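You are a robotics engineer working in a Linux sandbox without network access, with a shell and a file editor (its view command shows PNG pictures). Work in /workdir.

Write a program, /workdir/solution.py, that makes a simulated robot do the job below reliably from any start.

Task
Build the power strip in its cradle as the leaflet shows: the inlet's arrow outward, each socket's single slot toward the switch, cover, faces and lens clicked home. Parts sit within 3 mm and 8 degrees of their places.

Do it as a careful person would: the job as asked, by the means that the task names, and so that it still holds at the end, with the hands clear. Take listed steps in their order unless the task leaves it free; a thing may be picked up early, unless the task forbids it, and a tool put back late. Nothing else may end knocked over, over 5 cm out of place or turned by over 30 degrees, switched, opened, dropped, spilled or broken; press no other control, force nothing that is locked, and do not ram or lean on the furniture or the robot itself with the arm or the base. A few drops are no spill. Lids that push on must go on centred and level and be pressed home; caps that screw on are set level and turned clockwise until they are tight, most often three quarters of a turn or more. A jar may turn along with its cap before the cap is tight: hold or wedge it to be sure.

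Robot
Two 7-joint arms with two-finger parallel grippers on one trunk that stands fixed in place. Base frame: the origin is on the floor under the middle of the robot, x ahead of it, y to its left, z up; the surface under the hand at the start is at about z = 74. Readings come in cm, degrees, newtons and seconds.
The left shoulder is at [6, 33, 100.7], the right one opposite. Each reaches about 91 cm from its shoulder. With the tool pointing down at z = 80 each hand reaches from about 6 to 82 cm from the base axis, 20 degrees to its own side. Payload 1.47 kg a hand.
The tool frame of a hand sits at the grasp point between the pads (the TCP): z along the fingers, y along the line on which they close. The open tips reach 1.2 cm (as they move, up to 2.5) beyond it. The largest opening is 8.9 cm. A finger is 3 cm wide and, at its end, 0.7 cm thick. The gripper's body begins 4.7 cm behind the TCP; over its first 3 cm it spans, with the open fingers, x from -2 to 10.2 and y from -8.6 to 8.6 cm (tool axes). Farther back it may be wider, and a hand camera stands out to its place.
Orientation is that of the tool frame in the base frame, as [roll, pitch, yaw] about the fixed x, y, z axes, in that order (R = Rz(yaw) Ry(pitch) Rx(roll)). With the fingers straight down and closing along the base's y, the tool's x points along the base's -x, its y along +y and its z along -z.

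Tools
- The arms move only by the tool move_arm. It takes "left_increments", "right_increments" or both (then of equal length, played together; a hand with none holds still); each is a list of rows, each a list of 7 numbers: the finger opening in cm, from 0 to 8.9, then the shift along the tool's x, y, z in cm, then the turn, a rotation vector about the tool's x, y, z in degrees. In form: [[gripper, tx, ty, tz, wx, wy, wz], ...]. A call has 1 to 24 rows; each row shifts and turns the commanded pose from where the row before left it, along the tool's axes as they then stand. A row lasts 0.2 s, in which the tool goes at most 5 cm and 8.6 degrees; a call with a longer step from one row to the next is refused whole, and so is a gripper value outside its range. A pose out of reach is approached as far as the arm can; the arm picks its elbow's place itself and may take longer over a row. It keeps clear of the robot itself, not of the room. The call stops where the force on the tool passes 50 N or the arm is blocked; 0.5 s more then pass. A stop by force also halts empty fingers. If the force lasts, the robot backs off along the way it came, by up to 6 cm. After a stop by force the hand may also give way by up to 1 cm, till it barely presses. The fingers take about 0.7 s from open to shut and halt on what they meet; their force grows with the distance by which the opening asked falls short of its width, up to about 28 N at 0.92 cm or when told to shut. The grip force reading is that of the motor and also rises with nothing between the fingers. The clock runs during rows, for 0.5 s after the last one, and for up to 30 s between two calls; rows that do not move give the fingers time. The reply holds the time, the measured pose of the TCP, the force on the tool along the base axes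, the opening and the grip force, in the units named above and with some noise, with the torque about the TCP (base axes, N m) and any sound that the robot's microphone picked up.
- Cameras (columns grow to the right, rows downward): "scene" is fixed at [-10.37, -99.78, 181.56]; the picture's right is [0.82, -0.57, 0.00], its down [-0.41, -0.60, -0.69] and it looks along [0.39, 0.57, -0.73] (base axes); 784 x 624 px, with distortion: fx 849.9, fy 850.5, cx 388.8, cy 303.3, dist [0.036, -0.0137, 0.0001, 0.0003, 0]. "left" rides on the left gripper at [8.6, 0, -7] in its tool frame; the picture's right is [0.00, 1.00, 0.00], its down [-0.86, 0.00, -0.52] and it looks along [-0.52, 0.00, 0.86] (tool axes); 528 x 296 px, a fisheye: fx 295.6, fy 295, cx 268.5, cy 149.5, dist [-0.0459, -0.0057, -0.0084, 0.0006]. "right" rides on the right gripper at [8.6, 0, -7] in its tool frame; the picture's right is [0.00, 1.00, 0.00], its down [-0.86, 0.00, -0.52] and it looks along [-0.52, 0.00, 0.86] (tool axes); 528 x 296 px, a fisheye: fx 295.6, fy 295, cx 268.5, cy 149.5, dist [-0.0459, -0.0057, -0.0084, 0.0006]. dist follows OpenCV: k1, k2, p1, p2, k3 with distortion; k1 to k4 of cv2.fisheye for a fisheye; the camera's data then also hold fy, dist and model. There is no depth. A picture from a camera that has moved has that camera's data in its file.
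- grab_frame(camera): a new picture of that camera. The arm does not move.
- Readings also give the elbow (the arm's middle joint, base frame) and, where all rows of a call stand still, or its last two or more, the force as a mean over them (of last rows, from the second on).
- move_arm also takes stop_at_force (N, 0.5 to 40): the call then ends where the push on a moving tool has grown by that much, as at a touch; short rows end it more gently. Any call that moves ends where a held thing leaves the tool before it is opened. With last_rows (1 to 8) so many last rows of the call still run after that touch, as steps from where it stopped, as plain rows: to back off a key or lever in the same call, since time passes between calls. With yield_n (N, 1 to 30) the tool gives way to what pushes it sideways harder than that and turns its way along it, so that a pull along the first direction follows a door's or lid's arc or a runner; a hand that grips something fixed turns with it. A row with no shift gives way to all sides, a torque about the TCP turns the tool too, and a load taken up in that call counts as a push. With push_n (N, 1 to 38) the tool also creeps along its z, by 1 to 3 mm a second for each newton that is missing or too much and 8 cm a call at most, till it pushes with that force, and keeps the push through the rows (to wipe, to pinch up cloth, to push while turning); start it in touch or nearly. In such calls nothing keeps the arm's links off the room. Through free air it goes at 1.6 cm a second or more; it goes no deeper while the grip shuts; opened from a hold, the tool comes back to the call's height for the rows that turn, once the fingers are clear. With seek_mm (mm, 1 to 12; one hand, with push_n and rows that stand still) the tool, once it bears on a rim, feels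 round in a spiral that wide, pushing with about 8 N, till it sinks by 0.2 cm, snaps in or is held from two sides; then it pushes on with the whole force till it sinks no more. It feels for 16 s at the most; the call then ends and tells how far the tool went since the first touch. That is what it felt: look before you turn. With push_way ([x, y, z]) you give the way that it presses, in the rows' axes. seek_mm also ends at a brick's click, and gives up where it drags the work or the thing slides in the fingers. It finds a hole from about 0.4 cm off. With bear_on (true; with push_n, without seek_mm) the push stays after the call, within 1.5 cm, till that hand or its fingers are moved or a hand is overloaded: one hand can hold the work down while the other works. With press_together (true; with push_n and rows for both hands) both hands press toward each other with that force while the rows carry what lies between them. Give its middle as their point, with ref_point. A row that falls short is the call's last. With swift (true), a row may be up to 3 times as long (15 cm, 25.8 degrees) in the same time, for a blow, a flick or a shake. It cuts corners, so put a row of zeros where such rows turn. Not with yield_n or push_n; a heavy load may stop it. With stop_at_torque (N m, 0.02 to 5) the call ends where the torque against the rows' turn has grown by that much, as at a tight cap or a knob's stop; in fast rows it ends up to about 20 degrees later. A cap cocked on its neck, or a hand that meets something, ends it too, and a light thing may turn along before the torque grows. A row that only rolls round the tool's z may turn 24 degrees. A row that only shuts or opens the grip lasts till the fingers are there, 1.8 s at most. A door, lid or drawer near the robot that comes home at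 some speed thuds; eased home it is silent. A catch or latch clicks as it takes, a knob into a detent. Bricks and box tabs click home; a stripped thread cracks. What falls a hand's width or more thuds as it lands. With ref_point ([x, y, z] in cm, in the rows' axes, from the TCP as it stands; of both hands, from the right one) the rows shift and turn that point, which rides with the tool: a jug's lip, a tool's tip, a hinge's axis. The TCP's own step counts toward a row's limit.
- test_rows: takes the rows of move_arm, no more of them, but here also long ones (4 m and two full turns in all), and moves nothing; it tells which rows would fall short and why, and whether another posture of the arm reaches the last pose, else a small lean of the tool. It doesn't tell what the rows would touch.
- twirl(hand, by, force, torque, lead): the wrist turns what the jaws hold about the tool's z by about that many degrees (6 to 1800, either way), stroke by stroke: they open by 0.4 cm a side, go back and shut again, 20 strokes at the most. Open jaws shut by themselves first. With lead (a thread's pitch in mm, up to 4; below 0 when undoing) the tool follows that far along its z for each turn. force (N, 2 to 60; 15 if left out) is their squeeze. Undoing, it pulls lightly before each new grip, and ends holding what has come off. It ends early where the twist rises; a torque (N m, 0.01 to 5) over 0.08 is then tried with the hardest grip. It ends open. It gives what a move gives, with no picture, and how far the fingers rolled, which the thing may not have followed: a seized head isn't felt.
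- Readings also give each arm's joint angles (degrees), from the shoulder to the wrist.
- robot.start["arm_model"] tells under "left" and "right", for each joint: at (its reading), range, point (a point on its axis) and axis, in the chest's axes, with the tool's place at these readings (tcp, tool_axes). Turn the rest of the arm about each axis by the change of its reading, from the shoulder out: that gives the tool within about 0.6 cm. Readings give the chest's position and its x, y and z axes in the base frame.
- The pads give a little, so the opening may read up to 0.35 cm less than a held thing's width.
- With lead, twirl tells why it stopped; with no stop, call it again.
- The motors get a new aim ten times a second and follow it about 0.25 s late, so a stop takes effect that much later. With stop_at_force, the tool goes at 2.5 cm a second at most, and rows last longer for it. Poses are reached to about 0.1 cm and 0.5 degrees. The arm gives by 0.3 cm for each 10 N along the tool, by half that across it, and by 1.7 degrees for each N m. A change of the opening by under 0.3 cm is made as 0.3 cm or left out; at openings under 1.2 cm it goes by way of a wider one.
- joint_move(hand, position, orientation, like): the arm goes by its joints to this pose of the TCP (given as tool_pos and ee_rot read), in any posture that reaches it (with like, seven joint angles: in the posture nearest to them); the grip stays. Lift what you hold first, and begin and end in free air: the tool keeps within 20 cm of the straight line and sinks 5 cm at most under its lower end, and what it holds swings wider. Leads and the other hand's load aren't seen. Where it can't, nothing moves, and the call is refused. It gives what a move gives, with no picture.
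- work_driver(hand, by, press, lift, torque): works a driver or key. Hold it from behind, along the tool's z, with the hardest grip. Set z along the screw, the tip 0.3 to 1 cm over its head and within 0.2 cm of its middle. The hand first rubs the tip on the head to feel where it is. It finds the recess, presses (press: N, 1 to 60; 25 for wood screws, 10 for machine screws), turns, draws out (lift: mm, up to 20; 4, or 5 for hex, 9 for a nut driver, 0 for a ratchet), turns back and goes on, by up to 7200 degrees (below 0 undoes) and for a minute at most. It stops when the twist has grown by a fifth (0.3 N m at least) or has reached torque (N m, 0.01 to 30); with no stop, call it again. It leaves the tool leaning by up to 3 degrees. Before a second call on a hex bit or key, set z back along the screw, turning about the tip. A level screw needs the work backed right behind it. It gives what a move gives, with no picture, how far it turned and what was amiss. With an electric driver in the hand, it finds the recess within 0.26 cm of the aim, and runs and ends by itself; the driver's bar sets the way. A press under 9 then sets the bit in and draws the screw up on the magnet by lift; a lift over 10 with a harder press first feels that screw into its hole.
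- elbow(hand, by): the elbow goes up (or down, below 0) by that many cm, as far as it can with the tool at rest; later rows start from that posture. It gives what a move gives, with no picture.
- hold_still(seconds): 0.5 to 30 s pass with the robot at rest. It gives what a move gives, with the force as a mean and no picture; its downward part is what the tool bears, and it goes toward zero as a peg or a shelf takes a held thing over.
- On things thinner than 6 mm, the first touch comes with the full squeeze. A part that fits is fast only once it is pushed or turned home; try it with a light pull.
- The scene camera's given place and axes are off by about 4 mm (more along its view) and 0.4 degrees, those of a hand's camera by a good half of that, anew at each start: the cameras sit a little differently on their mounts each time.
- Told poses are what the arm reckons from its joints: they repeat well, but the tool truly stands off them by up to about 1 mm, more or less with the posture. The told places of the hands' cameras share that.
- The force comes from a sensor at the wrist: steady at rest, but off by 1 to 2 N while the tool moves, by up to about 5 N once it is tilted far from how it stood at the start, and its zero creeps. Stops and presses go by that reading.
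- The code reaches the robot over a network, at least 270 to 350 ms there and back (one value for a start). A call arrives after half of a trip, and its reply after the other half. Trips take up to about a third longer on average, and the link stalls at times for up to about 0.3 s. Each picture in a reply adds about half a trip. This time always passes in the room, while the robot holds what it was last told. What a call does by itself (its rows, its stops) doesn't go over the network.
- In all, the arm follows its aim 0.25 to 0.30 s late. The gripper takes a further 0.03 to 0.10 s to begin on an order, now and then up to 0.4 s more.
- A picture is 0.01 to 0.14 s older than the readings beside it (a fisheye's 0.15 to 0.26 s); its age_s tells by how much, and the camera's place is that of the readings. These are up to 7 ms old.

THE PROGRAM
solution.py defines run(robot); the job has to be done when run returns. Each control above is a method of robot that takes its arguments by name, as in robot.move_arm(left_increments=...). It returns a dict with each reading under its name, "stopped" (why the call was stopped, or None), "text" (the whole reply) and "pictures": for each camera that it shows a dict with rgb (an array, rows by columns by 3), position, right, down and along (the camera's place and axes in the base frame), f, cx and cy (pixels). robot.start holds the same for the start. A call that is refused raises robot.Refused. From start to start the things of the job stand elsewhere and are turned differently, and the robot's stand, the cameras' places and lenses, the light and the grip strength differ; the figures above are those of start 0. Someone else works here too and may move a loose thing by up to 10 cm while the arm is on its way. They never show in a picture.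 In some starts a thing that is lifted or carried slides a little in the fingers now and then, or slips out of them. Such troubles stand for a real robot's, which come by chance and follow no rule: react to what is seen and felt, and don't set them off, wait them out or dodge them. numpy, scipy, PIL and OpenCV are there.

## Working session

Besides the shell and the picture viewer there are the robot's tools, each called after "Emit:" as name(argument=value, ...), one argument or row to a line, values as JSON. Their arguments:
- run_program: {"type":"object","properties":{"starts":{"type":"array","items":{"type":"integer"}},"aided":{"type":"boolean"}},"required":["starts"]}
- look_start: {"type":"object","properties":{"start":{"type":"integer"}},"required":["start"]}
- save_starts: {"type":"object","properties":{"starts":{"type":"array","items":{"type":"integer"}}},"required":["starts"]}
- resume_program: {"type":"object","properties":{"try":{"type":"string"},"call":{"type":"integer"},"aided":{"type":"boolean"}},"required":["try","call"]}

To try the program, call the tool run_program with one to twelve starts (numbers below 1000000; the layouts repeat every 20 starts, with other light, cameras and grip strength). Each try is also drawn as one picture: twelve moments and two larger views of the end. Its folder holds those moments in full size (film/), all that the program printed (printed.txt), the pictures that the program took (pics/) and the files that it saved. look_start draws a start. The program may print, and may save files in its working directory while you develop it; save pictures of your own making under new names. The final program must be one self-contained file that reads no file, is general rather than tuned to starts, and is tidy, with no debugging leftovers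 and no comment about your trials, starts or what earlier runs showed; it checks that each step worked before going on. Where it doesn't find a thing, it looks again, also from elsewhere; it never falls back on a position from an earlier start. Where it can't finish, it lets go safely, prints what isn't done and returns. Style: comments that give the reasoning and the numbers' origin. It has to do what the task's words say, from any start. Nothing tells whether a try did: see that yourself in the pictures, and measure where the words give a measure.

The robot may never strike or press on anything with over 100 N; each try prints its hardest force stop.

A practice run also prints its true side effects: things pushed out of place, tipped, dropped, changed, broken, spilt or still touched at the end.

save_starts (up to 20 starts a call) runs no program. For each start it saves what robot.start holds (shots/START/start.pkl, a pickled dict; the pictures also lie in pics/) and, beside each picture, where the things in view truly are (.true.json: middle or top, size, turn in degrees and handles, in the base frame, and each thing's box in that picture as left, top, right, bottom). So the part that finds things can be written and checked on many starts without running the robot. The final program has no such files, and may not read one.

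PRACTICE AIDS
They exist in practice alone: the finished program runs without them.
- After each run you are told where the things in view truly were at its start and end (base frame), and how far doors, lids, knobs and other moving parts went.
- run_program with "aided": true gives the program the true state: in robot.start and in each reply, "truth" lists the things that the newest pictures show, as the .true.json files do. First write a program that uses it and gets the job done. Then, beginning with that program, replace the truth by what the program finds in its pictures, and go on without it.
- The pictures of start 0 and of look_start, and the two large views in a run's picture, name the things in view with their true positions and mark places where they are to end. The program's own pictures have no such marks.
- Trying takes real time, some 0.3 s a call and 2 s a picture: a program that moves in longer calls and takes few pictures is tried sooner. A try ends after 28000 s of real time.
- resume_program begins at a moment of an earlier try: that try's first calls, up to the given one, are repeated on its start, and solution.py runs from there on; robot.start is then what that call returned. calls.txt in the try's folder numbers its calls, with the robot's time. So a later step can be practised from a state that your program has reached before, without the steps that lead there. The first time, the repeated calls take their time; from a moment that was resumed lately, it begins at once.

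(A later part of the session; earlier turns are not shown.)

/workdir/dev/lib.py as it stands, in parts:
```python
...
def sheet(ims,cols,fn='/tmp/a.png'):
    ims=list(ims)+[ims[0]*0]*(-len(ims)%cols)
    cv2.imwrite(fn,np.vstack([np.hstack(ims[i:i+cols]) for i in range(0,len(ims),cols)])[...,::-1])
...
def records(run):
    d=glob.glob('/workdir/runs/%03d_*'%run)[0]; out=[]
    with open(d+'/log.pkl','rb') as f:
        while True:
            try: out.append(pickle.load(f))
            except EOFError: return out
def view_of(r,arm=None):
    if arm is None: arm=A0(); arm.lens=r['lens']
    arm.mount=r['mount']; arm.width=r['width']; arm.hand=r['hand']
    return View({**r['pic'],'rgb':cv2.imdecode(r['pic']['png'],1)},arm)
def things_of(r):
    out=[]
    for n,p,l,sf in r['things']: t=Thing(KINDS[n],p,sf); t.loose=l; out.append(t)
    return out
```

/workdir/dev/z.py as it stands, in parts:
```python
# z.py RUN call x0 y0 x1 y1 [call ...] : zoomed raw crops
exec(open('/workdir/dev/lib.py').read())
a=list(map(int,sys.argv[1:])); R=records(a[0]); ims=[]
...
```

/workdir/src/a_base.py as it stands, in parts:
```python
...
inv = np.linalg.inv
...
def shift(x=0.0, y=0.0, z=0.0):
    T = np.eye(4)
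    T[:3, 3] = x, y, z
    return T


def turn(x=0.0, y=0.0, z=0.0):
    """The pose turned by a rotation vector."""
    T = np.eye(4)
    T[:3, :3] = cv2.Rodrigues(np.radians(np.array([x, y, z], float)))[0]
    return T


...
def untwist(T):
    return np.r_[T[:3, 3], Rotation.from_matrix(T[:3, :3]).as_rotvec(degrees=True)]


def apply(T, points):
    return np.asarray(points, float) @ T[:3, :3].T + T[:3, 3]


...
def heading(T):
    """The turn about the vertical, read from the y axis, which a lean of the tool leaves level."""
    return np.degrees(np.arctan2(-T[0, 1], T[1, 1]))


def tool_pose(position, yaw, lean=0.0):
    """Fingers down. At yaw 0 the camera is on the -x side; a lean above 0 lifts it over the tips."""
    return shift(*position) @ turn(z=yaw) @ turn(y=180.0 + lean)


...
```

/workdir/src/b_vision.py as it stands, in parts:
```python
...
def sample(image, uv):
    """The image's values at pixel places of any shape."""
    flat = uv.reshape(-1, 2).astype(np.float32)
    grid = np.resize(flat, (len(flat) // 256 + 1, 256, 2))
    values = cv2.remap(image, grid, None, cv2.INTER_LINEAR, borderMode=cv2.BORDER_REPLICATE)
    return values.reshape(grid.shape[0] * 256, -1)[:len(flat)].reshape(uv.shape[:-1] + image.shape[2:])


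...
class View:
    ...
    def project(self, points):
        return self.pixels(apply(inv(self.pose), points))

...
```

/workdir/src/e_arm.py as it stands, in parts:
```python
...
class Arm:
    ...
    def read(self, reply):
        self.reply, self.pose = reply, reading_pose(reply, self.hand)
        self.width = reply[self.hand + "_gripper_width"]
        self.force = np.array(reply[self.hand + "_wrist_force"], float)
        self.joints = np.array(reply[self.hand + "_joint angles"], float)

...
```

Emit:
resume_program(
  try="009_start0",
  call=159,
)

```text
start 0: the program ran to its end; ended at 428 s after 95 calls; force stops 0; side effects: strip switch is still touched; picture: runs/011_start0/film.png
truly, at the start (base frame, cm): lower shell middle [40.3, -25.5, 74.9], turned -87.0 degrees; contact rail middle [58.4, -50.0, 75.2], turned -7.0 degrees; contact rail middle [57.9, -53.8, 75.2], turned -7.0 degrees; mains inlet middle [61.4, 33.9, 75.5], turned 78.0 degrees; rocker switch middle [52.7, 10.0, 76.2], turned -101.0 degrees; sleeved resistor middle [67.9, 30.0, 74.5], turned 147.0 degrees; contact block middle [42.5, 17.1, 75.0], turned 23.0 degrees; safety shutter middle [48.5, 39.6, 74.6], turned -105.0 degrees; contact block middle [45.3, -4.8, 75.0], turned 168.0 degrees; safety shutter middle [67.7, 25.3, 74.6], turned 52.0 degrees; contact block middle [75.3, -11.7, 75.0], turned 23.0 degrees; safety shutter middle [43.1, 24.2, 74.6], turned 93.0 degrees; contact block middle [41.3, 8.3, 75.0], turned -60.0 degrees; safety shutter middle [66.9, 20.4, 74.6], turned -70.0 degrees; strip cover middle [67.7, -8.0, 75.5], turned -91.0 degrees; socket face middle [74.0, -33.1, 74.7], turned -24.0 degrees
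truly, at the end (base frame, cm): lower shell middle [56.8, -13.4, 75.7], turned -90.0 degrees; contact rail middle [58.7, -18.8, 76.4], turned 90.0 degrees; contact rail middle [54.9, -18.5, 75.9], turned 90.0 degrees; mains inlet middle [56.8, 0.8, 76.6], turned -90.0 degrees; rocker switch middle [56.8, -3.1, 79.4], turned 90.0 degrees; sleeved resistor middle [67.9, 30.0, 74.5], turned 147.0 degrees; contact block middle [42.5, 17.1, 75.0], turned 23.0 degrees; safety shutter middle [48.5, 39.6, 74.6], turned -105.0 degrees; contact block middle [45.3, -4.8, 75.0], turned 168.0 degrees; safety shutter middle [67.7, 25.3, 74.6], turned 52.0 degrees; contact block middle [75.3, -11.7, 75.0], turned 23.0 degrees; safety shutter middle [43.1, 24.2, 74.6], turned 93.0 degrees; contact block middle [41.3, 8.3, 75.0], turned -60.0 degrees; safety shutter middle [66.9, 20.4, 74.6], turned -70.0 degrees; strip cover middle [67.7, -8.0, 75.5], turned -91.0 degrees; socket face middle [74.0, -33.1, 74.7], turned -24.0 degrees
n.25 [0. 0. 1.] err [0.09 0.09 0.17] [ 0. -0. -0.] [36.7, 37.9, -1.5, 86.3, 0.1, 56.0, 125.2] 398.9
down.25 [0.   0.   0.75] err [0.1  0.14 0.17] [ 0. -0. -0.] [36.7, 38.1, -1.5, 86.4, 0.1, 55.6, 125.2] 399.9
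down.25 [0.  0.  0.5] err [0.09 0.12 0.15] [ 0. -0. -0.] [36.7, 38.3, -1.5, 86.6, 0.1, 55.3, 125.2] 401.0
down.25 [0.   0.   0.25] err [0.09 0.14 0.12] [ 0.1 -0.  -0. ] [36.7, 38.5, -1.5, 86.6, 0.1, 55.0, 125.2] 402.1
down.25 [0. 0. 0.] err [0.1  0.12 0.09] [ 0. -0. -0.] [36.7, 38.8, -1.5, 86.7, 0.2, 54.7, 125.2] 403.1
up [0. 0. 2.] err [0.03 0.15 0.14] [0.1 0.1 0. ] [36.8, 37.1, -1.6, 86.0, 0.2, 57.1, 125.1] 404.1
aside [ 0.13 -0.13  2.  ] err [0.14 0.15 0.17] [ 0. -0. -0.] [36.8, 37.5, -1.6, 85.2, 0.2, 57.4, 125.1] 405.2
back [0. 0. 0.] err [0.1  0.11 0.15] [ 0.1 -0.  -0. ] [36.8, 38.7, -1.7, 86.6, 0.3, 54.8, 125.1] 406.5
still [0. 0. 0.] err [0.1  0.11 0.15] [ 0. -0. -0.] [36.8, 38.7, -1.7, 86.7, 0.3, 54.7, 125.1] 407.9
aside [0.64 0.1  2.  ] err [0.02 0.16 0.12] [0.1 0.1 0. ] [36.5, 38.0, -1.8, 84.4, 0.3, 57.7, 124.6] 409.1
back [0. 0. 0.] err [0.07 0.12 0.08] [ 0.1 -0.  -0. ] [37.0, 38.7, -1.8, 86.7, 0.3, 54.7, 125.1] 410.4
still [0. 0. 0.] err [0.07 0.13 0.11] [ 0. -0. -0.] [36.9, 38.7, -1.8, 86.7, 0.3, 54.7, 125.1] 411.8
aside [-0.54  0.36  2.  ] err [0.08 0.15 0.1 ] [ 0.1 -0.  -0. ] [37.1, 35.8, -1.9, 88.1, 0.3, 56.2, 125.0] 413.1
back [0. 0. 0.] err [0.11 0.09 0.14] [ 0. -0. -0.] [37.0, 38.8, -1.9, 86.6, 0.4, 54.8, 125.0] 414.3
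still [0. 0. 0.] err [0.11 0.09 0.15] [ 0. -0. -0.] [37.0, 38.8, -1.9, 86.6, 0.4, 54.8, 125.0] 415.8
aside [1.3  0.95 2.  ] err [0.03 0.1  0.14] [0.  0.1 0. ] [35.8, 38.2, -2.1, 84.1, 0.7, 57.8, 123.5] 416.9
back [0. 0. 0.] err [0.08 0.07 0.2 ] [-0.1  0.1  0.1] [37.1, 38.7, -1.9, 86.6, 0.6, 54.8, 124.9] 418.2
still [0. 0. 0.] err [0.08 0.1  0.18] [0.  0.1 0.1] [37.1, 38.7, -2.0, 86.6, 0.6, 54.9, 124.9] 419.7
aside [-0.7  -1.27  2.  ] err [0.07 0.12 0.06] [0.  0.2 0.1] [38.3, 37.6, -1.9, 85.2, 0.5, 57.4, 126.3] 420.9
back [0. 0. 0.] err [0.09 0.13 0.1 ] [0.  0.1 0.1] [37.2, 38.7, -2.1, 86.7, 0.7, 54.8, 124.9] 422.1
still [0. 0. 0.] err [0.08 0.11 0.12] [0.  0.1 0.1] [37.2, 38.7, -2.1, 86.7, 0.7, 54.8, 124.9] 423.6
aside [-0.62  0.04  2.  ] err [0.01 0.11 0.09] [0.  0.2 0.1] [37.6, 36.1, -2.2, 87.7, 0.7, 56.5, 125.2] 424.8
back [0. 0. 0.] err [0.05 0.14 0.11] [0.  0.1 0.1] [37.3, 38.7, -2.2, 86.8, 0.8, 54.7, 124.8] 426.0
still [0. 0. 0.] err [0.04 0.14 0.14] [0.  0.1 0.1] [37.3, 38.6, -2.2, 86.8, 0.8, 54.7, 124.8] 427.5
```

```bash
cd /workdir && cat runs/011_start0/printed.txt
```

```text
still [0. 0. 0.] err [-0.01  0.01 -0.03] [ 0. -0. -0.] [37.6, 38.8, -2.4, 86.8, 0.8, 54.5, 124.9] 313.6
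still [0. 0. 0.] err [-0.01  0.01 -0.03] [ 0. -0. -0.] [37.6, 38.8, -2.4, 86.8, 0.8, 54.5, 124.9] 314.6
still [0. 0. 0.] err [-0.01  0.01 -0.03] [ 0. -0. -0.] [37.6, 38.8, -2.4, 86.8, 0.8, 54.5, 124.9] 315.6
x.03 [0.03 0.   0.  ] err [-0.04  0.01 -0.03] [ 0. -0. -0.] [37.6, 38.8, -2.4, 86.8, 0.8, 54.5, 124.9] 316.7
x.03 [0.06 0.   0.  ] err [-0.07  0.01 -0.03] [ 0. -0. -0.] [37.6, 38.8, -2.4, 86.8, 0.8, 54.5, 124.9] 317.8
x.03 [0.09 0.   0.  ] err [ 0.04  0.04 -0.05] [ 0. -0. -0.] [37.5, 39.1, -2.4, 86.5, 0.9, 54.6, 124.8] 318.8
x.03 [0.12 0.   0.  ] err [ 0.    0.03 -0.03] [ 0. -0. -0.] [37.5, 39.0, -2.4, 86.5, 0.9, 54.6, 124.8] 319.9
x.03 [0.15 0.   0.  ] err [-0.03  0.03 -0.04] [ 0. -0. -0.] [37.5, 39.0, -2.4, 86.5, 0.9, 54.6, 124.8] 320.9
x.03 [0.18 0.   0.  ] err [-0.06  0.03 -0.04] [ 0. -0. -0.] [37.5, 39.0, -2.4, 86.5, 0.9, 54.6, 124.8] 322.0
x.03 [0.21 0.   0.  ] err [ 0.01  0.   -0.05] [ 0.1 -0.  -0. ] [37.5, 39.3, -2.4, 86.2, 0.9, 54.8, 124.8] 323.0
x.03 [0.24 0.   0.  ] err [-0.02 -0.01 -0.03] [ 0. -0. -0.] [37.5, 39.2, -2.4, 86.2, 0.9, 54.7, 124.8] 324.1
-x.03 [0.21 0.   0.  ] err [ 0.01  0.   -0.04] [ 0. -0. -0.] [37.5, 39.2, -2.4, 86.2, 0.9, 54.7, 124.8] 325.1
-x.03 [0.18 0.   0.  ] err [ 0.04  0.   -0.03] [ 0. -0. -0.] [37.5, 39.2, -2.4, 86.2, 0.9, 54.7, 124.8] 326.2
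-x.03 [0.15 0.   0.  ] err [ 0.01  0.04 -0.03] [ 0. -0. -0.] [37.5, 39.0, -2.4, 86.5, 0.9, 54.6, 124.8] 327.2
-x.03 [0.12 0.   0.  ] err [ 0.05  0.03 -0.04] [ 0. -0. -0.] [37.5, 39.1, -2.4, 86.4, 0.9, 54.6, 124.8] 328.3
-x.03 [0.09 0.   0.  ] err [ 0.08  0.03 -0.03] [ 0. -0. -0.] [37.5, 39.1, -2.4, 86.4, 0.9, 54.6, 124.8] 329.3
-x.03 [0.06 0.   0.  ] err [-0.04 -0.02 -0.01] [ 0. -0. -0.] [37.6, 38.9, -2.4, 86.8, 0.9, 54.5, 124.9] 330.4
-x.03 [0.03 0.   0.  ] err [-0.01  0.   -0.03] [ 0. -0. -0.] [37.6, 38.9, -2.4, 86.8, 0.9, 54.5, 124.9] 331.4
-x.03 [0. 0. 0.] err [ 0.02  0.   -0.02] [ 0. -0. -0.] [37.6, 38.9, -2.4, 86.8, 0.9, 54.5, 124.9] 332.5
y.03 [0.   0.03 0.  ] err [ 0.02 -0.03 -0.03] [ 0. -0. -0.] [37.6, 38.9, -2.4, 86.8, 0.9, 54.5, 124.9] 333.6
y.03 [0.   0.06 0.  ] err [ 0.02 -0.06 -0.02] [ 0. -0. -0.] [37.6, 38.9, -2.4, 86.8, 0.9, 54.5, 124.9] 334.6
y.03 [0.   0.09 0.  ] err [-0.01  0.08 -0.04] [ 0. -0. -0.] [37.5, 38.7, -2.5, 87.1, 0.9, 54.3, 124.8] 335.7
y.03 [0.   0.12 0.  ] err [-0.01  0.03 -0.03] [ 0. -0. -0.] [37.5, 38.7, -2.4, 87.1, 0.9, 54.4, 124.8] 336.7
y.03 [0.   0.15 0.  ] err [-0.02  0.   -0.03] [ 0. -0. -0.] [37.5, 38.7, -2.4, 87.1, 0.9, 54.4, 124.8] 337.8
y.03 [0.   0.18 0.  ] err [-0.02 -0.03 -0.03] [ 0. -0. -0.] [37.5, 38.7, -2.4, 87.1, 0.9, 54.4, 124.8] 338.8
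y.03 [0.   0.21 0.  ] err [ 0.05  0.02 -0.05] [ 0. -0. -0.] [37.4, 38.7, -2.5, 87.1, 0.9, 54.4, 124.7] 339.9
y.03 [0.   0.24 0.  ] err [ 0.04 -0.03 -0.04] [ 0. -0. -0.] [37.4, 38.7, -2.5, 87.1, 0.9, 54.4, 124.7] 340.9
-y.03 [0.   0.21 0.  ] err [ 0.04  0.   -0.04] [ 0. -0. -0.] [37.4, 38.7, -2.5, 87.1, 0.9, 54.4, 124.7] 342.0
-y.03 [0.   0.18 0.  ] err [ 0.04  0.04 -0.04] [ 0. -0. -0.] [37.4, 38.7, -2.5, 87.1, 0.9, 54.4, 124.7] 343.0
-y.03 [0.   0.15 0.  ] err [-0.01 -0.03 -0.06] [ 0. -0. -0.] [37.5, 38.7, -2.5, 87.1, 0.9, 54.4, 124.8] 344.1
-y.03 [0.   0.12 0.  ] err [ 0.    0.01 -0.06] [ 0. -0. -0.] [37.5, 38.7, -2.5, 87.1, 0.9, 54.4, 124.8] 345.1
-y.03 [0.   0.09 0.  ] err [ 0.    0.04 -0.06] [ 0. -0. -0.] [37.5, 38.7, -2.5, 87.1, 0.9, 54.4, 124.8] 346.2
-y.03 [0.   0.06 0.  ] err [ 0.    0.07 -0.06] [ 0. -0. -0.] [37.5, 38.7, -2.5, 87.1, 0.9, 54.3, 124.8] 347.2
-y.03 [0.   0.03 0.  ] err [ 0.02 -0.03 -0.06] [ 0. -0. -0.] [37.6, 38.9, -2.4, 86.8, 0.9, 54.5, 124.9] 348.3
-y.03 [0. 0. 0.] err [ 0.02  0.01 -0.06] [ 0. -0. -0.] [37.6, 38.9, -2.4, 86.8, 0.9, 54.5, 124.9] 349.4
tiny [0. 0. 0.] err [ 0.02  0.01 -0.06] [ 0. -0. -0.] [37.6, 38.9, -2.4, 86.8, 0.9, 54.5, 124.9] 350.4
tiny [0. 0. 0.] err [ 0.02  0.01 -0.06] [ 0. -0. -0.] [37.6, 38.9, -2.4, 86.8, 0.9, 54.5, 124.9] 351.4
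tiny [0. 0. 0.] err [ 0.02  0.01 -0.06] [ 0. -0. -0.] [37.6, 38.9, -2.4, 86.8, 0.9, 54.5, 124.9] 352.5
tiny [0. 0. 0.] err [ 0.02  0.01 -0.06] [ 0. -0. -0.] [37.6, 38.9, -2.4, 86.8, 0.9, 54.5, 124.9] 353.6
up [0. 0. 1.] err [-0.02  0.04 -0.03] [ 0.1 -0.  -0. ] [37.6, 37.9, -2.5, 86.6, 0.9, 55.7, 124.9] 354.6
down [0. 0. 0.] err [ 0.    0.   -0.03] [ 0. -0. -0.] [37.6, 38.8, -2.5, 86.8, 0.9, 54.5, 124.8] 355.7
up [0. 0. 1.] err [ 0.02  0.   -0.1 ] [ 0.1 -0.  -0. ] [37.7, 38.1, -2.6, 86.3, 0.9, 55.7, 124.8] 356.7
down [0. 0. 0.] err [ 0.02 -0.01 -0.02] [ 0. -0. -0.] [37.7, 38.9, -2.6, 86.8, 1.0, 54.5, 124.8] 357.8
up [0. 0. 1.] err [-0.01  0.02 -0.06] [ 0. -0. -0.] [37.7, 38.0, -2.6, 86.5, 1.0, 55.7, 124.8] 358.8
down [0. 0. 0.] err [ 0.05 -0.02  0.01] [ 0. -0. -0.] [37.7, 38.9, -2.6, 86.6, 1.0, 54.6, 124.8] 359.9
up [0. 0. 1.] err [-0.01  0.05 -0.04] [ 0.1 -0.  -0. ] [37.8, 38.0, -2.7, 86.5, 1.0, 55.7, 124.8] 360.9
down [0. 0. 0.] err [0.   0.   0.01] [ 0. -0. -0.] [37.8, 38.8, -2.7, 86.9, 1.1, 54.5, 124.8] 362.0
up [0. 0. 1.] err [ 0.03  0.   -0.03] [ 0.1 -0.  -0. ] [37.8, 38.1, -2.7, 86.4, 1.0, 55.7, 124.8] 363.1
down [0. 0. 0.] err [0.04 0.02 0.01] [ 0. -0. -0.] [37.8, 38.8, -2.7, 86.8, 1.1, 54.5, 124.7] 364.1
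up [0. 0. 1.] err [ 0.    0.02 -0.09] [ 0.1 -0.  -0. ] [37.8, 38.1, -2.8, 86.4, 1.1, 55.7, 124.7] 365.2
down [0. 0. 0.] err [0.01 0.01 0.02] [ 0. -0. -0.] [37.9, 38.7, -2.8, 86.9, 1.1, 54.5, 124.7] 366.2
up [0. 0. 1.] err [ 0.02 -0.01 -0.04] [ 0.1 -0.  -0. ] [37.9, 38.1, -2.8, 86.3, 1.1, 55.7, 124.7] 367.3
down slow [0. 0. 0.] err [0.   0.05 0.  ] [ 0. -0. -0.] [36.4, 38.8, -0.9, 86.9, -0.3, 54.5, 125.5] 370.3
up [0. 0. 1.] err [0.03 0.03 0.  ] [ 0. -0. -0.] [36.4, 38.1, -1.0, 86.3, -0.3, 55.8, 125.5] 371.4
down slow [0. 0. 0.] err [0.02 0.07 0.03] [ 0. -0. -0.] [36.4, 38.7, -1.0, 86.8, -0.3, 54.6, 125.5] 374.4
up [0. 0. 1.] err [0.03 0.06 0.  ] [0.1 0.1 0. ] [36.5, 38.0, -1.0, 86.3, -0.2, 55.8, 125.5] 375.5
down slow [0. 0. 0.] err [0.04 0.03 0.08] [ 0. -0. -0.] [36.5, 38.8, -1.1, 86.7, -0.2, 54.7, 125.5] 378.5
up [0. 0. 1.] err [0.03 0.06 0.07] [ 0. -0. -0.] [36.5, 37.9, -1.1, 86.5, -0.2, 55.8, 125.4] 379.6
down slow [0. 0. 0.] err [0.04 0.04 0.14] [ 0. -0. -0.] [36.5, 38.7, -1.1, 86.6, -0.1, 54.7, 125.4] 382.6
up [0. 0. 1.] err [-0.02  0.09  0.11] [ 0.1 -0.  -0. ] [36.6, 37.8, -1.2, 86.5, -0.1, 55.8, 125.4] 383.7
down saf [0. 0. 0.] err [0.01 0.07 0.14] [ 0.1 -0.  -0. ] [36.6, 38.7, -1.2, 86.8, -0.1, 54.7, 125.4] 385.3
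up [0. 0. 1.] err [0.05 0.05 0.05] [0.1 0.1 0. ] [36.6, 38.0, -1.2, 86.2, -0.1, 55.9, 125.4] 386.4
down saf [0. 0. 0.] err [0.06 0.01 0.1 ] [ 0. -0. -0.] [36.6, 38.8, -1.3, 86.7, 0.0, 54.7, 125.4] 388.1
up [0. 0. 1.] err [0.04 0.06 0.06] [ 0.1 -0.  -0. ] [36.7, 37.9, -1.3, 86.4, 0.0, 55.8, 125.3] 389.1
down saf [0. 0. 0.] err [0.   0.07 0.14] [ 0.1 -0.  -0. ] [36.7, 38.6, -1.3, 86.8, 0.0, 54.7, 125.3] 390.8
up [0. 0. 1.] err [0.11 0.14 0.11] [0.1 0.1 0. ] [36.6, 37.9, -1.4, 86.3, 0.0, 55.9, 125.2] 391.8
down saf [0. 0. 0.] err [0.15 0.1  0.16] [ 0.1 -0.  -0. ] [36.6, 38.8, -1.4, 86.5, 0.1, 54.8, 125.2] 393.5
up [0. 0. 2.] err [0.13 0.12 0.18] [ 0. -0. -0.] [36.7, 37.1, -1.5, 85.8, 0.1, 57.2, 125.2] 394.7
down.25 [0.   0.   1.75] err [0.11 0.13 0.15] [ 0.1 -0.  -0. ] [36.7, 37.3, -1.5, 85.9, 0.1, 56.9, 125.2] 395.7
down.25 [0.  0.  1.5] err [0.09 0.14 0.08] [0.1 0.1 0. ] [36.7, 37.6, -1.5, 86.1, 0.1, 56.5, 125.2] 396.8
down.25 [0.   0.   1.25] err [0.09 0.11 0.12] [ 0.1 -0.  -0. ] [36.7, 37.7, -1.5, 86.2, 0.1, 56.2, 125.2] 397.8
down.25 [0. 0. 1.] err [0.09 0.09 0.17] [ 0. -0. -0.] [36.7, 37.9, -1.5, 86.3, 0.1, 56.0, 125.2] 398.9
down.25 [0.   0.   0.75] err [0.1  0.14 0.17] [ 0. -0. -0.] [36.7, 38.1, -1.5, 86.4, 0.1, 55.6, 125.2] 399.9
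down.25 [0.  0.  0.5] err [0.09 0.12 0.15] [ 0. -0. -0.] [36.7, 38.3, -1.5, 86.6, 0.1, 55.3, 125.2] 401.0
down.25 [0.   0.   0.25] err [0.09 0.14 0.12] [ 0.1 -0.  -0. ] [36.7, 38.5, -1.5, 86.6, 0.1, 55.0, 125.2] 402.1
down.25 [0. 0. 0.] err [0.1  0.12 0.09] [ 0. -0. -0.] [36.7, 38.8, -1.5, 86.7, 0.2, 54.7, 125.2] 403.1
up [0. 0. 2.] err [0.03 0.15 0.14] [0.1 0.1 0. ] [36.8, 37.1, -1.6, 86.0, 0.2, 57.1, 125.1] 404.1
aside [ 0.13 -0.13  2.  ] err [0.14 0.15 0.17] [ 0. -0. -0.] [36.8, 37.5, -1.6, 85.2, 0.2, 57.4, 125.1] 405.2
back [0. 0. 0.] err [0.1  0.11 0.15] [ 0.1 -0.  -0. ] [36.8, 38.7, -1.7, 86.6, 0.3, 54.8, 125.1] 406.5
still [0. 0. 0.] err [0.1  0.11 0.15] [ 0. -0. -0.] [36.8, 38.7, -1.7, 86.7, 0.3, 54.7, 125.1] 407.9
aside [0.64 0.1  2.  ] err [0.02 0.16 0.12] [0.1 0.1 0. ] [36.5, 38.0, -1.8, 84.4, 0.3, 57.7, 124.6] 409.1
back [0. 0. 0.] err [0.07 0.12 0.08] [ 0.1 -0.  -0. ] [37.0, 38.7, -1.8, 86.7, 0.3, 54.7, 125.1] 410.4
still [0. 0. 0.] err [0.07 0.13 0.11] [ 0. -0. -0.] [36.9, 38.7, -1.8, 86.7, 0.3, 54.7, 125.1] 411.8
aside [-0.54  0.36  2.  ] err [0.08 0.15 0.1 ] [ 0.1 -0.  -0. ] [37.1, 35.8, -1.9, 88.1, 0.3, 56.2, 125.0] 413.1
back [0. 0. 0.] err [0.11 0.09 0.14] [ 0. -0. -0.] [37.0, 38.8, -1.9, 86.6, 0.4, 54.8, 125.0] 414.3
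still [0. 0. 0.] err [0.11 0.09 0.15] [ 0. -0. -0.] [37.0, 38.8, -1.9, 86.6, 0.4, 54.8, 125.0] 415.8
aside [1.3  0.95 2.  ] err [0.03 0.1  0.14] [0.  0.1 0. ] [35.8, 38.2, -2.1, 84.1, 0.7, 57.8, 123.5] 416.9
back [0. 0. 0.] err [0.08 0.07 0.2 ] [-0.1  0.1  0.1] [37.1, 38.7, -1.9, 86.6, 0.6, 54.8, 124.9] 418.2
still [0. 0. 0.] err [0.08 0.1  0.18] [0.  0.1 0.1] [37.1, 38.7, -2.0, 86.6, 0.6, 54.9, 124.9] 419.7
aside [-0.7  -1.27  2.  ] err [0.07 0.12 0.06] [0.  0.2 0.1] [38.3, 37.6, -1.9, 85.2, 0.5, 57.4, 126.3] 420.9
back [0. 0. 0.] err [0.09 0.13 0.1 ] [0.  0.1 0.1] [37.2, 38.7, -2.1, 86.7, 0.7, 54.8, 124.9] 422.1
still [0. 0. 0.] err [0.08 0.11 0.12] [0.  0.1 0.1] [37.2, 38.7, -2.1, 86.7, 0.7, 54.8, 124.9] 423.6
aside [-0.62  0.04  2.  ] err [0.01 0.11 0.09] [0.  0.2 0.1] [37.6, 36.1, -2.2, 87.7, 0.7, 56.5, 125.2] 424.8
back [0. 0. 0.] err [0.05 0.14 0.11] [0.  0.1 0.1] [37.3, 38.7, -2.2, 86.8, 0.8, 54.7, 124.8] 426.0
still [0. 0. 0.] err [0.04 0.14 0.14] [0.  0.1 0.1] [37.3, 38.6, -2.2, 86.8, 0.8, 54.7, 124.8] 427.5
```

```bash
cd /workdir && cat src/a_base.py > solution.py && cat >> solution.py <<'E'
np.set_printoptions(precision=2, suppress=True, linewidth=220)
def pose(r,h='left'):
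    T = shift(*r[h + "_tool_pos"]); T[:3, :3] = Rotation.from_euler("xyz", r[h + "_ee_rot"], degrees=True).as_matrix(); return T
def run(robot):
    S=dict(cmd=pose(robot.start))
    def go(tag,Ts,**o):
        rows=[]
        for T in Ts: rows.append([1.4]+[float(v) for v in untwist(inv(S['cmd'])@T)]); S['cmd']=T
        r=robot.move_arm(left_increments=rows,**o); P=pose(r); S['P']=P
        if tag: print(tag,untwist(S['cmd']@inv(T0))[3:],'err',(P-S['cmd'])[:3,3],untwist(P@inv(S['cmd']))[3:],r['left_ee_rot'])
        return r
    T0=S['cmd'].copy(); rng=np.random.default_rng(0)
    for i in range(10): go('z.1',[S['cmd']@turn(z=.1)])
    for i in range(10): go('x.1',[S['cmd']@turn(x=.1)])
    for w in (.8,1.5,3):
        for i in range(5):
            T=T0@turn(*rng.normal(size=3)*.2); go('wiggle %s'%w,[T@turn(z=w),T])
    T=tool_pose(T0[:3,3],heading(tool_pose((0,0,0),-90)))
    go('level',[T@turn(z=3),T])
    for dx,dy in [(0,0),(-.1,0),(-.2,0),(-.3,0),(.1,0),(0,.1),(-.1,.1),(-.2,.1),(0,-.1),(-.1,-.1),(-.2,-.1),(-.1,.2),(-.1,-.2),(-.1,0),(-.1,.05)]:
        def at(z): 
            T=S['cmd'].copy(); T[:3,3]=56.8+dx,-3.2+dy,z; return T
        go('',[at(81.6)]); S['cmd'][:3,3]=S['P'][:3,3]
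        r0=go('',[at(81.1)]); S['cmd'][:3,3]=S['P'][:3,3]
        r=go('',[at(81.1-.15*k) for k in range(1,11)],stop_at_force=6)
        print((dx,dy),r0['left_tool_pos'],r['left_tool_pos'],r['left_ee_rot'],r['left_wrist_force'],r['left_wrist_torque'],bool(r['stopped']))
        S['cmd'][:3,3]=S['P'][:3,3]
        go('',[shift(z=81.2-S['cmd'][2,3])@S['cmd']])
    robot.grab_frame(camera='left')
E
```

```text
(no output)
```

Emit:
resume_program(
  try="009_start0",
  call=159,
)

```text
start 0: the program ran to its end; ended at 438 s after 97 calls; force stops 0; side effects: strip switch is still touched; picture: runs/012_start0/film.png
truly, at the start (base frame, cm): lower shell middle [40.3, -25.5, 74.9], turned -87.0 degrees; contact rail middle [58.4, -50.0, 75.2], turned -7.0 degrees; contact rail middle [57.9, -53.8, 75.2], turned -7.0 degrees; mains inlet middle [61.4, 33.9, 75.5], turned 78.0 degrees; rocker switch middle [52.7, 10.0, 76.2], turned -101.0 degrees; sleeved resistor middle [67.9, 30.0, 74.5], turned 147.0 degrees; contact block middle [42.5, 17.1, 75.0], turned 23.0 degrees; safety shutter middle [48.5, 39.6, 74.6], turned -105.0 degrees; contact block middle [45.3, -4.8, 75.0], turned 168.0 degrees; safety shutter middle [67.7, 25.3, 74.6], turned 52.0 degrees; contact block middle [75.3, -11.7, 75.0], turned 23.0 degrees; safety shutter middle [43.1, 24.2, 74.6], turned 93.0 degrees; contact block middle [41.3, 8.3, 75.0], turned -60.0 degrees; safety shutter middle [66.9, 20.4, 74.6], turned -70.0 degrees; strip cover middle [67.7, -8.0, 75.5], turned -91.0 degrees; socket face middle [74.0, -33.1, 74.7], turned -24.0 degrees
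truly, at the end (base frame, cm): lower shell middle [56.7, -13.3, 76.1], turned -90.0 degrees; contact rail middle [58.7, -18.7, 76.7], turned 90.0 degrees; contact rail middle [54.8, -18.4, 76.2], turned 90.0 degrees; mains inlet middle [56.7, 0.9, 77.4], turned -90.0 degrees; rocker switch middle [56.6, -3.2, 78.6], turned 90.0 degrees; sleeved resistor middle [67.9, 30.0, 74.5], turned 147.0 degrees; contact block middle [42.5, 17.1, 75.0], turned 23.0 degrees; safety shutter middle [48.5, 39.6, 74.6], turned -105.0 degrees; contact block middle [45.3, -4.8, 75.0], turned 168.0 degrees; contact block middle [75.3, -11.7, 75.0], turned 23.0 degrees; safety shutter middle [43.1, 24.2, 74.6], turned 93.0 degrees; contact block middle [41.3, 8.3, 75.0], turned -60.0 degrees; strip cover middle [67.7, -8.0, 75.5], turned -91.0 degrees; socket face middle [74.0, -33.1, 74.7], turned -24.0 degrees; socket face middle [55.1, -37.9, 74.7], turned 1.0 degrees; socket face middle [48.1, -66.3, 74.7], turned 133.0 degrees
179.8, -0.5, 89.7]
wiggle 1.5 [0.02 0.18 0.15] err [ 0.    0.03 -0.03] [0.18 0.12 0.05] [179.9, -0.9, 89.9]
wiggle 1.5 [-0.09 -0.18 -0.05] err [ 0.02  0.   -0.01] [-0.11 -0.02 -0.16] [179.4, -0.5, 89.5]
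wiggle 3 [-0.04 -0.2   0.03] err [ 0.02  0.   -0.04] [ 0.14  0.4  -0.03] [179.8, -0.8, 89.7]
wiggle 3 [ 0.04  0.11 -0.07] err [ 0.02 -0.01 -0.04] [ 0.06  0.09 -0.13] [179.8, -0.8, 89.5]
wiggle 3 [-0.03 -0.13 -0.16] err [ 0.02 -0.01 -0.06] [0.13 0.33 0.26] [179.8, -0.8, 89.8]
wiggle 3 [-0.25  0.3  -0.3 ] err [ 0.02 -0.02 -0.1 ] [-0.05  0.2   0.21] [-179.9, -0.4, 89.6]
wiggle 3 [ 0.16  0.27 -0.05] err [ 0.06  0.01 -0.06] [-0.06  0.33  0.36] [-179.8, -0.8, 90.0]
level [-0.7  0.4  0.3] err [0.   0.07 0.  ] [-0.1  0.1 -0. ] [-179.9, 0.1, 90.0]
(0, 0) [56.79, -3.23, 81.06] [56.81, -3.23, 80.54] [-179.9, 0.1, 90.0] [-0.1, 0.1, 0.6] [0.02, -0.01, 0.01] True
(-0.1, 0) [56.72, -3.13, 81.1] [56.8, -3.24, 80.53] [-179.9, 0.1, 90.0] [-0.1, -0.3, 0.4] [0.03, -0.04, 0.01] True
(-0.2, 0) [56.59, -3.21, 81.1] [56.72, -3.18, 80.55] [-179.9, 0.1, 90.0] [0.3, 0.1, 0.6] [0.0, -0.01, -0.01] True
(-0.3, 0) [56.52, -3.28, 81.16] [56.55, -3.17, 80.71] [-179.9, 0.1, 90.0] [0.0, 0.1, 0.7] [0.01, 0.02, 0.0] True
(0.1, 0) [56.86, -3.31, 81.22] [56.92, -3.17, 80.54] [-179.9, 0.1, 90.0] [-0.4, -0.1, -0.4] [0.02, -0.03, -0.01] True
(0, 0.1) [56.8, -3.08, 81.14] [56.87, -3.11, 80.4] [-179.9, 0.1, 90.0] [-0.1, 0.2, -0.3] [-0.03, -0.02, 0.01] True
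(-0.1, 0.1) [56.66, -3.15, 81.12] [56.78, -3.06, 80.4] [-180.0, 0.1, 90.0] [0.7, -0.2, 1.0] [-0.01, -0.09, 0.0] True
(-0.2, 0.1) [56.57, -3.07, 81.11] [56.75, -3.15, 80.38] [179.8, 0.1, 90.0] [1.2, -0.1, -1.1] [-0.05, -0.1, -0.01] True
(0, -0.1) [56.79, -3.25, 81.07] [56.83, -3.24, 80.39] [-179.8, -0.4, 90.1] [0.0, 2.7, -0.4] [0.12, -0.06, -0.01] True
(-0.1, -0.1) [56.74, -3.25, 81.2] [56.78, -3.26, 80.42] [180.0, -0.6, 90.1] [0.0, 1.4, 0.0] [0.04, -0.02, 0.0] True
(-0.2, -0.1) [56.61, -3.25, 81.02] [56.73, -3.27, 80.42] [179.6, -0.9, 90.1] [1.0, 2.2, -0.8] [0.1, -0.08, -0.02] True
(-0.1, 0.2) [56.7, -2.91, 81.14] [56.75, -3.09, 80.38] [179.8, -0.3, 90.0] [0.9, -0.9, -1.5] [-0.08, -0.04, -0.01] True
(-0.1, -0.2) [56.69, -3.28, 81.08] [56.78, -3.3, 80.43] [-179.8, -1.2, 90.0] [-0.1, 1.1, -0.4] [0.08, 0.0, -0.01] True
(-0.1, 0) [56.72, -3.15, 81.09] [56.77, -3.21, 80.44] [-179.9, -1.1, 90.0] [0.2, 0.3, -0.1] [-0.01, -0.09, 0.0] True
(-0.1, 0.05) [56.67, -3.14, 81.1] [56.77, -3.17, 80.48] [-179.9, -1.0, 90.0] [0.4, -0.3, 0.1] [0.0, -0.05, -0.01] True
```

```bash
cd /workdir && head -40 runs/012_start0/printed.txt
```

```text
z.1 [ 0.   0.  -0.1] err [-0.01  0.01 -0.03] [-0.  -0.   0.1] [179.6, -0.7, 89.7]
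z.1 [ 0.   0.  -0.2] err [-0.01  0.01 -0.03] [-0.  -0.   0.2] [179.6, -0.7, 89.7]
z.1 [ 0.   0.  -0.3] err [-0.01  0.01 -0.03] [-0.  -0.   0.3] [179.6, -0.7, 89.7]
z.1 [ 0.   0.  -0.4] err [-0.01  0.01 -0.03] [-0.  -0.   0.4] [179.6, -0.7, 89.7]
z.1 [ 0.    0.01 -0.5 ] err [ 0.    0.01 -0.04] [-0.   -0.01 -0.  ] [179.6, -0.7, 89.2]
z.1 [ 0.    0.01 -0.6 ] err [ 0.    0.01 -0.03] [-0.   -0.01  0.1 ] [179.6, -0.7, 89.2]
z.1 [ 0.    0.01 -0.7 ] err [-0.01  0.01 -0.04] [-0.   -0.01  0.2 ] [179.6, -0.7, 89.2]
z.1 [ 0.01  0.01 -0.8 ] err [ 0.    0.01 -0.03] [-0.01 -0.01  0.3 ] [179.6, -0.7, 89.2]
z.1 [ 0.01  0.01 -0.9 ] err [-0.01  0.01 -0.03] [-0.01 -0.01  0.4 ] [179.6, -0.7, 89.2]
z.1 [ 0.01  0.01 -1.  ] err [ 0.    0.01 -0.04] [-0.01 -0.01 -0.  ] [179.6, -0.7, 88.7]
x.1 [ 0.01  0.11 -1.  ] err [-0.01  0.01 -0.04] [-0.01 -0.11 -0.  ] [179.6, -0.7, 88.7]
x.1 [ 0.01  0.21 -1.  ] err [-0.01  0.   -0.07] [-0.09  0.59  0.01] [-179.6, -0.6, 88.7]
x.1 [ 0.01  0.31 -1.  ] err [ 0.01  0.   -0.03] [-0.1   0.39  0.  ] [-179.7, -0.6, 88.7]
x.1 [ 0.01  0.41 -0.99] err [ 0.01  0.   -0.03] [-0.1   0.29  0.  ] [-179.7, -0.6, 88.7]
x.1 [ 0.01  0.51 -0.99] err [ 0.01  0.   -0.03] [-0.1   0.19  0.  ] [-179.7, -0.6, 88.7]
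x.1 [ 0.02  0.61 -0.99] err [ 0.01  0.   -0.03] [-0.1   0.09  0.  ] [-179.7, -0.6, 88.7]
x.1 [ 0.02  0.71 -0.99] err [ 0.01  0.   -0.03] [-0.11 -0.01 -0.  ] [-179.7, -0.6, 88.7]
x.1 [ 0.02  0.81 -0.99] err [ 0.02  0.   -0.05] [0.2  0.38 0.01] [-179.2, -0.9, 88.7]
x.1 [ 0.02  0.91 -0.99] err [ 0.01  0.   -0.04] [0.2  0.18 0.  ] [-179.3, -0.9, 88.7]
x.1 [ 0.02  1.01 -0.99] err [ 0.01  0.   -0.04] [0.2  0.08 0.  ] [-179.3, -0.9, 88.7]
wiggle 0.8 [-0.03  0.03 -0.13] err [0.   0.09 0.05] [ 0.03  0.47 -0.07] [-179.9, -0.7, 89.5]
wiggle 0.8 [-0.11  0.02 -0.07] err [0.   0.06 0.04] [ 0.11  0.48 -0.12] [-179.9, -0.7, 89.5]
wiggle 0.8 [0.19 0.26 0.15] err [0.   0.06 0.04] [-0.19  0.24  0.16] [-179.9, -0.7, 90.0]
wiggle 0.8 [-0.13 -0.25 -0.01] err [-0.02  0.06  0.  ] [-0.27  0.15  0.01] [179.5, -0.3, 89.7]
wiggle 0.8 [-0.05 -0.47  0.24] err [-0.02  0.04  0.01] [-0.15  0.27  0.05] [179.4, -0.5, 90.0]
wiggle 1.5 [-0.11 -0.15  0.06] err [-0.02  0.01 -0.01] [0.01 0.15 0.04] [179.6, -0.6, 89.8]
wiggle 1.5 [0.21 0.08 0.03] err [-0.02  0.01 -0.01] [-0.01  0.32 -0.02] [-180.0, -0.9, 89.7]
wiggle 1.5 [-0.13  0.27 -0.07] err [ 0.    0.04 -0.01] [-0.07  0.33  0.07] [-179.8, -0.5, 89.7]
wiggle 1.5 [0.02 0.18 0.15] err [ 0.    0.03 -0.03] [0.18 0.12 0.05] [179.9, -0.9, 89.9]
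wiggle 1.5 [-0.09 -0.18 -0.05] err [ 0.02  0.   -0.01] [-0.11 -0.02 -0.16] [179.4, -0.5, 89.5]
wiggle 3 [-0.04 -0.2   0.03] err [ 0.02  0.   -0.04] [ 0.14  0.4  -0.03] [179.8, -0.8, 89.7]
wiggle 3 [ 0.04  0.11 -0.07] err [ 0.02 -0.01 -0.04] [ 0.06  0.09 -0.13] [179.8, -0.8, 89.5]
wiggle 3 [-0.03 -0.13 -0.16] err [ 0.02 -0.01 -0.06] [0.13 0.33 0.26] [179.8, -0.8, 89.8]
wiggle 3 [-0.25  0.3  -0.3 ] err [ 0.02 -0.02 -0.1 ] [-0.05  0.2   0.21] [-179.9, -0.4, 89.6]
wiggle 3 [ 0.16  0.27 -0.05] err [ 0.06  0.01 -0.06] [-0.06  0.33  0.36] [-179.8, -0.8, 90.0]
level [-0.7  0.4  0.3] err [0.   0.07 0.  ] [-0.1  0.1 -0. ] [-179.9, 0.1, 90.0]
(0, 0) [56.79, -3.23, 81.06] [56.81, -3.23, 80.54] [-179.9, 0.1, 90.0] [-0.1, 0.1, 0.6] [0.02, -0.01, 0.01] True
(-0.1, 0) [56.72, -3.13, 81.1] [56.8, -3.24, 80.53] [-179.9, 0.1, 90.0] [-0.1, -0.3, 0.4] [0.03, -0.04, 0.01] True
(-0.2, 0) [56.59, -3.21, 81.1] [56.72, -3.18, 80.55] [-179.9, 0.1, 90.0] [0.3, 0.1, 0.6] [0.0, -0.01, -0.01] True
(-0.3, 0) [56.52, -3.28, 81.16] [56.55, -3.17, 80.71] [-179.9, 0.1, 90.0] [0.0, 0.1, 0.7] [0.01, 0.02, 0.0] True
```

```bash
cd /workdir && cat > solution.py <<'E'
import numpy as np
def show(tag,r,h='left'):
    print(tag, r['time_s'], r[h+'_tool_pos'], r[h+'_ee_rot'], r[h+'_wrist_force'], r[h+'_wrist_torque'], r[h+'_gripper_width'], 'true z', round(r[h+'_tool_pos'][2]+.03*r[h+'_wrist_force'][2],2), r['stopped'], {k:v for k,v in r.items() if not k.startswith(('left','right','chest')) and k not in('text','pictures','time_s','stopped','arm_model')})
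def run(robot):
    show('start',robot.start)
    for i in range(11):
        r=robot.move_arm(left_increments=[[1.4,0,0,.15,0,0,0]]); show('step',r)
        if r['left_wrist_force'][2]>33: break
    robot.grab_frame(camera='left')
    r=robot.move_arm(left_increments=[[1.4,0,0,-.028*r['left_wrist_force'][2],0,0,0]]); show('back',r)
    r=robot.move_arm(left_increments=[[3.4,0,0,0,0,0,0]]); show('open',r)
    r=robot.move_arm(left_increments=[[3.4,0,0,-2,0,0,0]]*2); show('up',r)
    robot.grab_frame(camera='left')
E
```

```text
(no output)
```

Emit:
resume_program(
  try="009_start0",
  call=160,
)

```text
start 0: the program ran to its end; ended at 333 s after 16 calls; force stops 0; side effects: none; picture: runs/013_start0/film.png
truly, at the start (base frame, cm): lower shell middle [40.3, -25.5, 74.9], turned -87.0 degrees; contact rail middle [58.4, -50.0, 75.2], turned -7.0 degrees; contact rail middle [57.9, -53.8, 75.2], turned -7.0 degrees; mains inlet middle [61.4, 33.9, 75.5], turned 78.0 degrees; rocker switch middle [52.7, 10.0, 76.2], turned -101.0 degrees; sleeved resistor middle [67.9, 30.0, 74.5], turned 147.0 degrees; contact block middle [42.5, 17.1, 75.0], turned 23.0 degrees; safety shutter middle [48.5, 39.6, 74.6], turned -105.0 degrees; contact block middle [45.3, -4.8, 75.0], turned 168.0 degrees; safety shutter middle [67.7, 25.3, 74.6], turned 52.0 degrees; contact block middle [75.3, -11.7, 75.0], turned 23.0 degrees; safety shutter middle [43.1, 24.2, 74.6], turned 93.0 degrees; contact block middle [41.3, 8.3, 75.0], turned -60.0 degrees; safety shutter middle [66.9, 20.4, 74.6], turned -70.0 degrees; strip cover middle [67.7, -8.0, 75.5], turned -91.0 degrees; socket face middle [74.0, -33.1, 74.7], turned -24.0 degrees
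truly, at the end (base frame, cm): lower shell middle [56.8, -13.4, 75.7], turned -90.0 degrees; contact rail middle [58.7, -18.8, 76.4], turned 90.0 degrees; contact rail middle [54.9, -18.5, 75.9], turned 90.0 degrees; mains inlet middle [56.9, 0.8, 76.6], turned -90.0 degrees; rocker switch middle [56.9, -3.3, 77.3], turned 90.0 degrees; sleeved resistor middle [67.9, 30.0, 74.5], turned 147.0 degrees; contact block middle [42.5, 17.1, 75.0], turned 23.0 degrees; safety shutter middle [48.5, 39.6, 74.6], turned -105.0 degrees; contact block middle [45.3, -4.8, 75.0], turned 168.0 degrees; contact block middle [75.3, -11.7, 75.0], turned 23.0 degrees; safety shutter middle [43.1, 24.2, 74.6], turned 93.0 degrees; contact block middle [41.3, 8.3, 75.0], turned -60.0 degrees; safety shutter middle [66.9, 20.4, 74.6], turned -70.0 degrees; strip cover middle [67.7, -8.0, 75.5], turned -91.0 degrees; socket face middle [74.0, -33.1, 74.7], turned -24.0 degrees; socket face middle [55.1, -37.9, 74.7], turned 1.0 degrees
start 316.0 [56.84, -3.17, 80.51] [-179.7, -0.6, 89.7] [0.1, -0.2, 0.1] [0.01, 0.0, 0.01] 2.6 true z 80.51 stopped in row 13 (left hand): the force on the tool changed by as much as was asked; the commanded pose now lies on the row's line, as far along as the tool got {'stopped in row 13 (left hand)': "the force on the tool changed by as much as was asked; the commanded pose now lies on the row's line, as far along as the tool got"}
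step 317.0 [56.84, -3.17, 80.51] [-179.6, -0.6, 89.7] [-0.7, 0.4, 2.1] [0.01, 0.02, 0.0] 2.6 true z 80.57 None {}
step 318.1 [56.86, -3.18, 80.49] [-179.6, -0.6, 89.7] [-1.5, 1.1, 5.3] [0.04, 0.06, 0.0] 2.6 true z 80.65 None {}
step 319.1 [56.86, -3.18, 80.46] [-179.8, -0.5, 89.7] [-0.8, 0.4, 5.6] [0.04, 0.01, 0.0] 2.6 true z 80.63 None {}
step 320.2 [56.88, -3.2, 80.35] [-179.8, -0.5, 89.7] [-0.2, 0.1, 5.5] [0.01, 0.01, 0.0] 2.6 true z 80.52 None {}
step 321.2 [56.9, -3.23, 80.22] [-179.8, -0.5, 89.7] [-0.9, 0.6, 7.3] [0.05, 0.05, 0.0] 2.6 true z 80.44 None {}
step 322.3 [56.91, -3.23, 80.22] [-179.8, -0.5, 89.7] [-2.2, 1.6, 9.3] [0.06, 0.06, -0.01] 2.6 true z 80.5 None {}
step 323.3 [56.93, -3.24, 80.21] [-179.8, -0.6, 89.7] [-2.5, 2.0, 10.9] [0.09, 0.13, -0.01] 2.6 true z 80.54 None {}
step 324.4 [56.95, -3.24, 80.13] [-179.9, -0.5, 89.7] [-2.4, 1.6, 12.5] [0.09, 0.08, 0.03] 2.6 true z 80.5 None {}
step 325.4 [56.93, -3.23, 80.02] [-179.9, -0.5, 89.8] [-2.8, 1.9, 13.2] [0.08, 0.09, 0.05] 2.6 true z 80.42 None {}
step 326.5 [56.94, -3.22, 79.94] [-179.9, -0.5, 89.8] [-3.0, 2.1, 13.2] [0.07, 0.1, 0.05] 2.6 true z 80.34 None {}
step 327.6 [56.94, -3.22, 79.91] [-179.9, -0.4, 89.8] [-3.8, 2.6, 14.6] [0.07, 0.09, 0.04] 2.6 true z 80.35 None {}
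back 329.1 [56.93, -3.22, 79.91] [180.0, -0.4, 89.8] [-0.9, 0.4, 8.5] [0.03, -0.01, 0.05] 2.6 true z 80.16 None {}
open 330.8 [56.91, -3.21, 79.9] [180.0, -0.4, 89.8] [-0.2, 0.0, 0.2] [-0.01, -0.01, 0.0] 3.4 true z 79.91 None {}
up 332.2 [56.85, -3.17, 83.24] [180.0, -0.4, 89.8] [-0.2, -0.1, 0.1] [0.01, -0.03, -0.01] 3.4 true z 83.24 None {}
```

```bash
cd /workdir && cat > dev/r1.py <<'E'
exec(open('/workdir/dev/lib.py').read())
R=records(9)
def ortho(v,P,z,xs,ys,s=40):
    X,Y=np.meshgrid(np.arange(xs[0],xs[1],1/s),np.arange(ys[1],ys[0],-1/s))
    uv=v.project(apply(P,np.dstack([X,Y,X*0+z]))).astype(np.float32)
    im=cv2.remap(np.ascontiguousarray(v.rgb),uv,None,cv2.INTER_CUBIC)
    for x in range(int(np.ceil(xs[0])),int(xs[1])+1):
        u=int((x-xs[0])*s); cv2.line(im,(u,0),(u,8),(255,255,0)); cv2.putText(im,str(x),(u-5,20),0,.4,(255,255,0))
    return im
ims=[]
for r in R:
    if r['call'] in(85,88,104,107,102,121) and r['tag']!='note':
        v=view_of(r); t=things_of(r)[0]; print(r['call'],t.pose[:3,3],heading(t.pose))
        ims.append(ortho(v,t.pose,1.7,(-11,11),(-.7,.7),80))
        s=np.linspace(-10.6,10.6,1061); pr=sample(v.image,v.project(apply(t.pose,np.c_[s,s*0,s*0+1.7])))
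        q=(pr[:,0]/pr[:,1]); d=np.convolve(q,[1,1,1,1,0,-1,-1,-1,-1],'same'); 
        print([round(s[i],2) for i in range(10,len(s)-10) if abs(d[i])>.25 and abs(d[i])==abs(d[i-10:i+10]).max()])
sheet(ims,1)
E
python3 dev/r1.py
```

```text
85 [ 58.01 -53.8   74.4 ] 173.38079420274715
[np.float64(-9.96), np.float64(-8.32), np.float64(-7.16), np.float64(-3.1), np.float64(-2.0), np.float64(2.04), np.float64(3.2), np.float64(10.18)]
88 [ 57.95 -53.78  74.4 ] 173.54334810013526
[np.float64(-10.04), np.float64(-8.4), np.float64(-7.2), np.float64(-3.2), np.float64(-2.04)]
102 [ 54.86 -18.53  75.05] -90.45356480185612
[np.float64(-10.02), np.float64(-8.44), np.float64(-7.24), np.float64(-3.22), np.float64(-2.48), np.float64(-2.02), np.float64(2.0), np.float64(3.12), np.float64(7.24)]
104 [ 58.68 -50.04  74.4 ] 173.40694028667107
[np.float64(-9.72), np.float64(-8.02), np.float64(-6.86), np.float64(-2.86), np.float64(-1.74), np.float64(2.28), np.float64(3.48)]
107 [ 58.68 -50.02  74.4 ] 173.32578520357623
[np.float64(-9.7), np.float64(-8.04), np.float64(-7.56), np.float64(-6.88), np.float64(-2.88), np.float64(-1.76)]
121 [ 58.69 -18.56  75.05] -89.99196909101035
[np.float64(-9.74), np.float64(-8.12), np.float64(-6.94), np.float64(-2.76), np.float64(-1.54), np.float64(2.8), np.float64(4.1), np.float64(8.52), np.float64(9.86)]
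```

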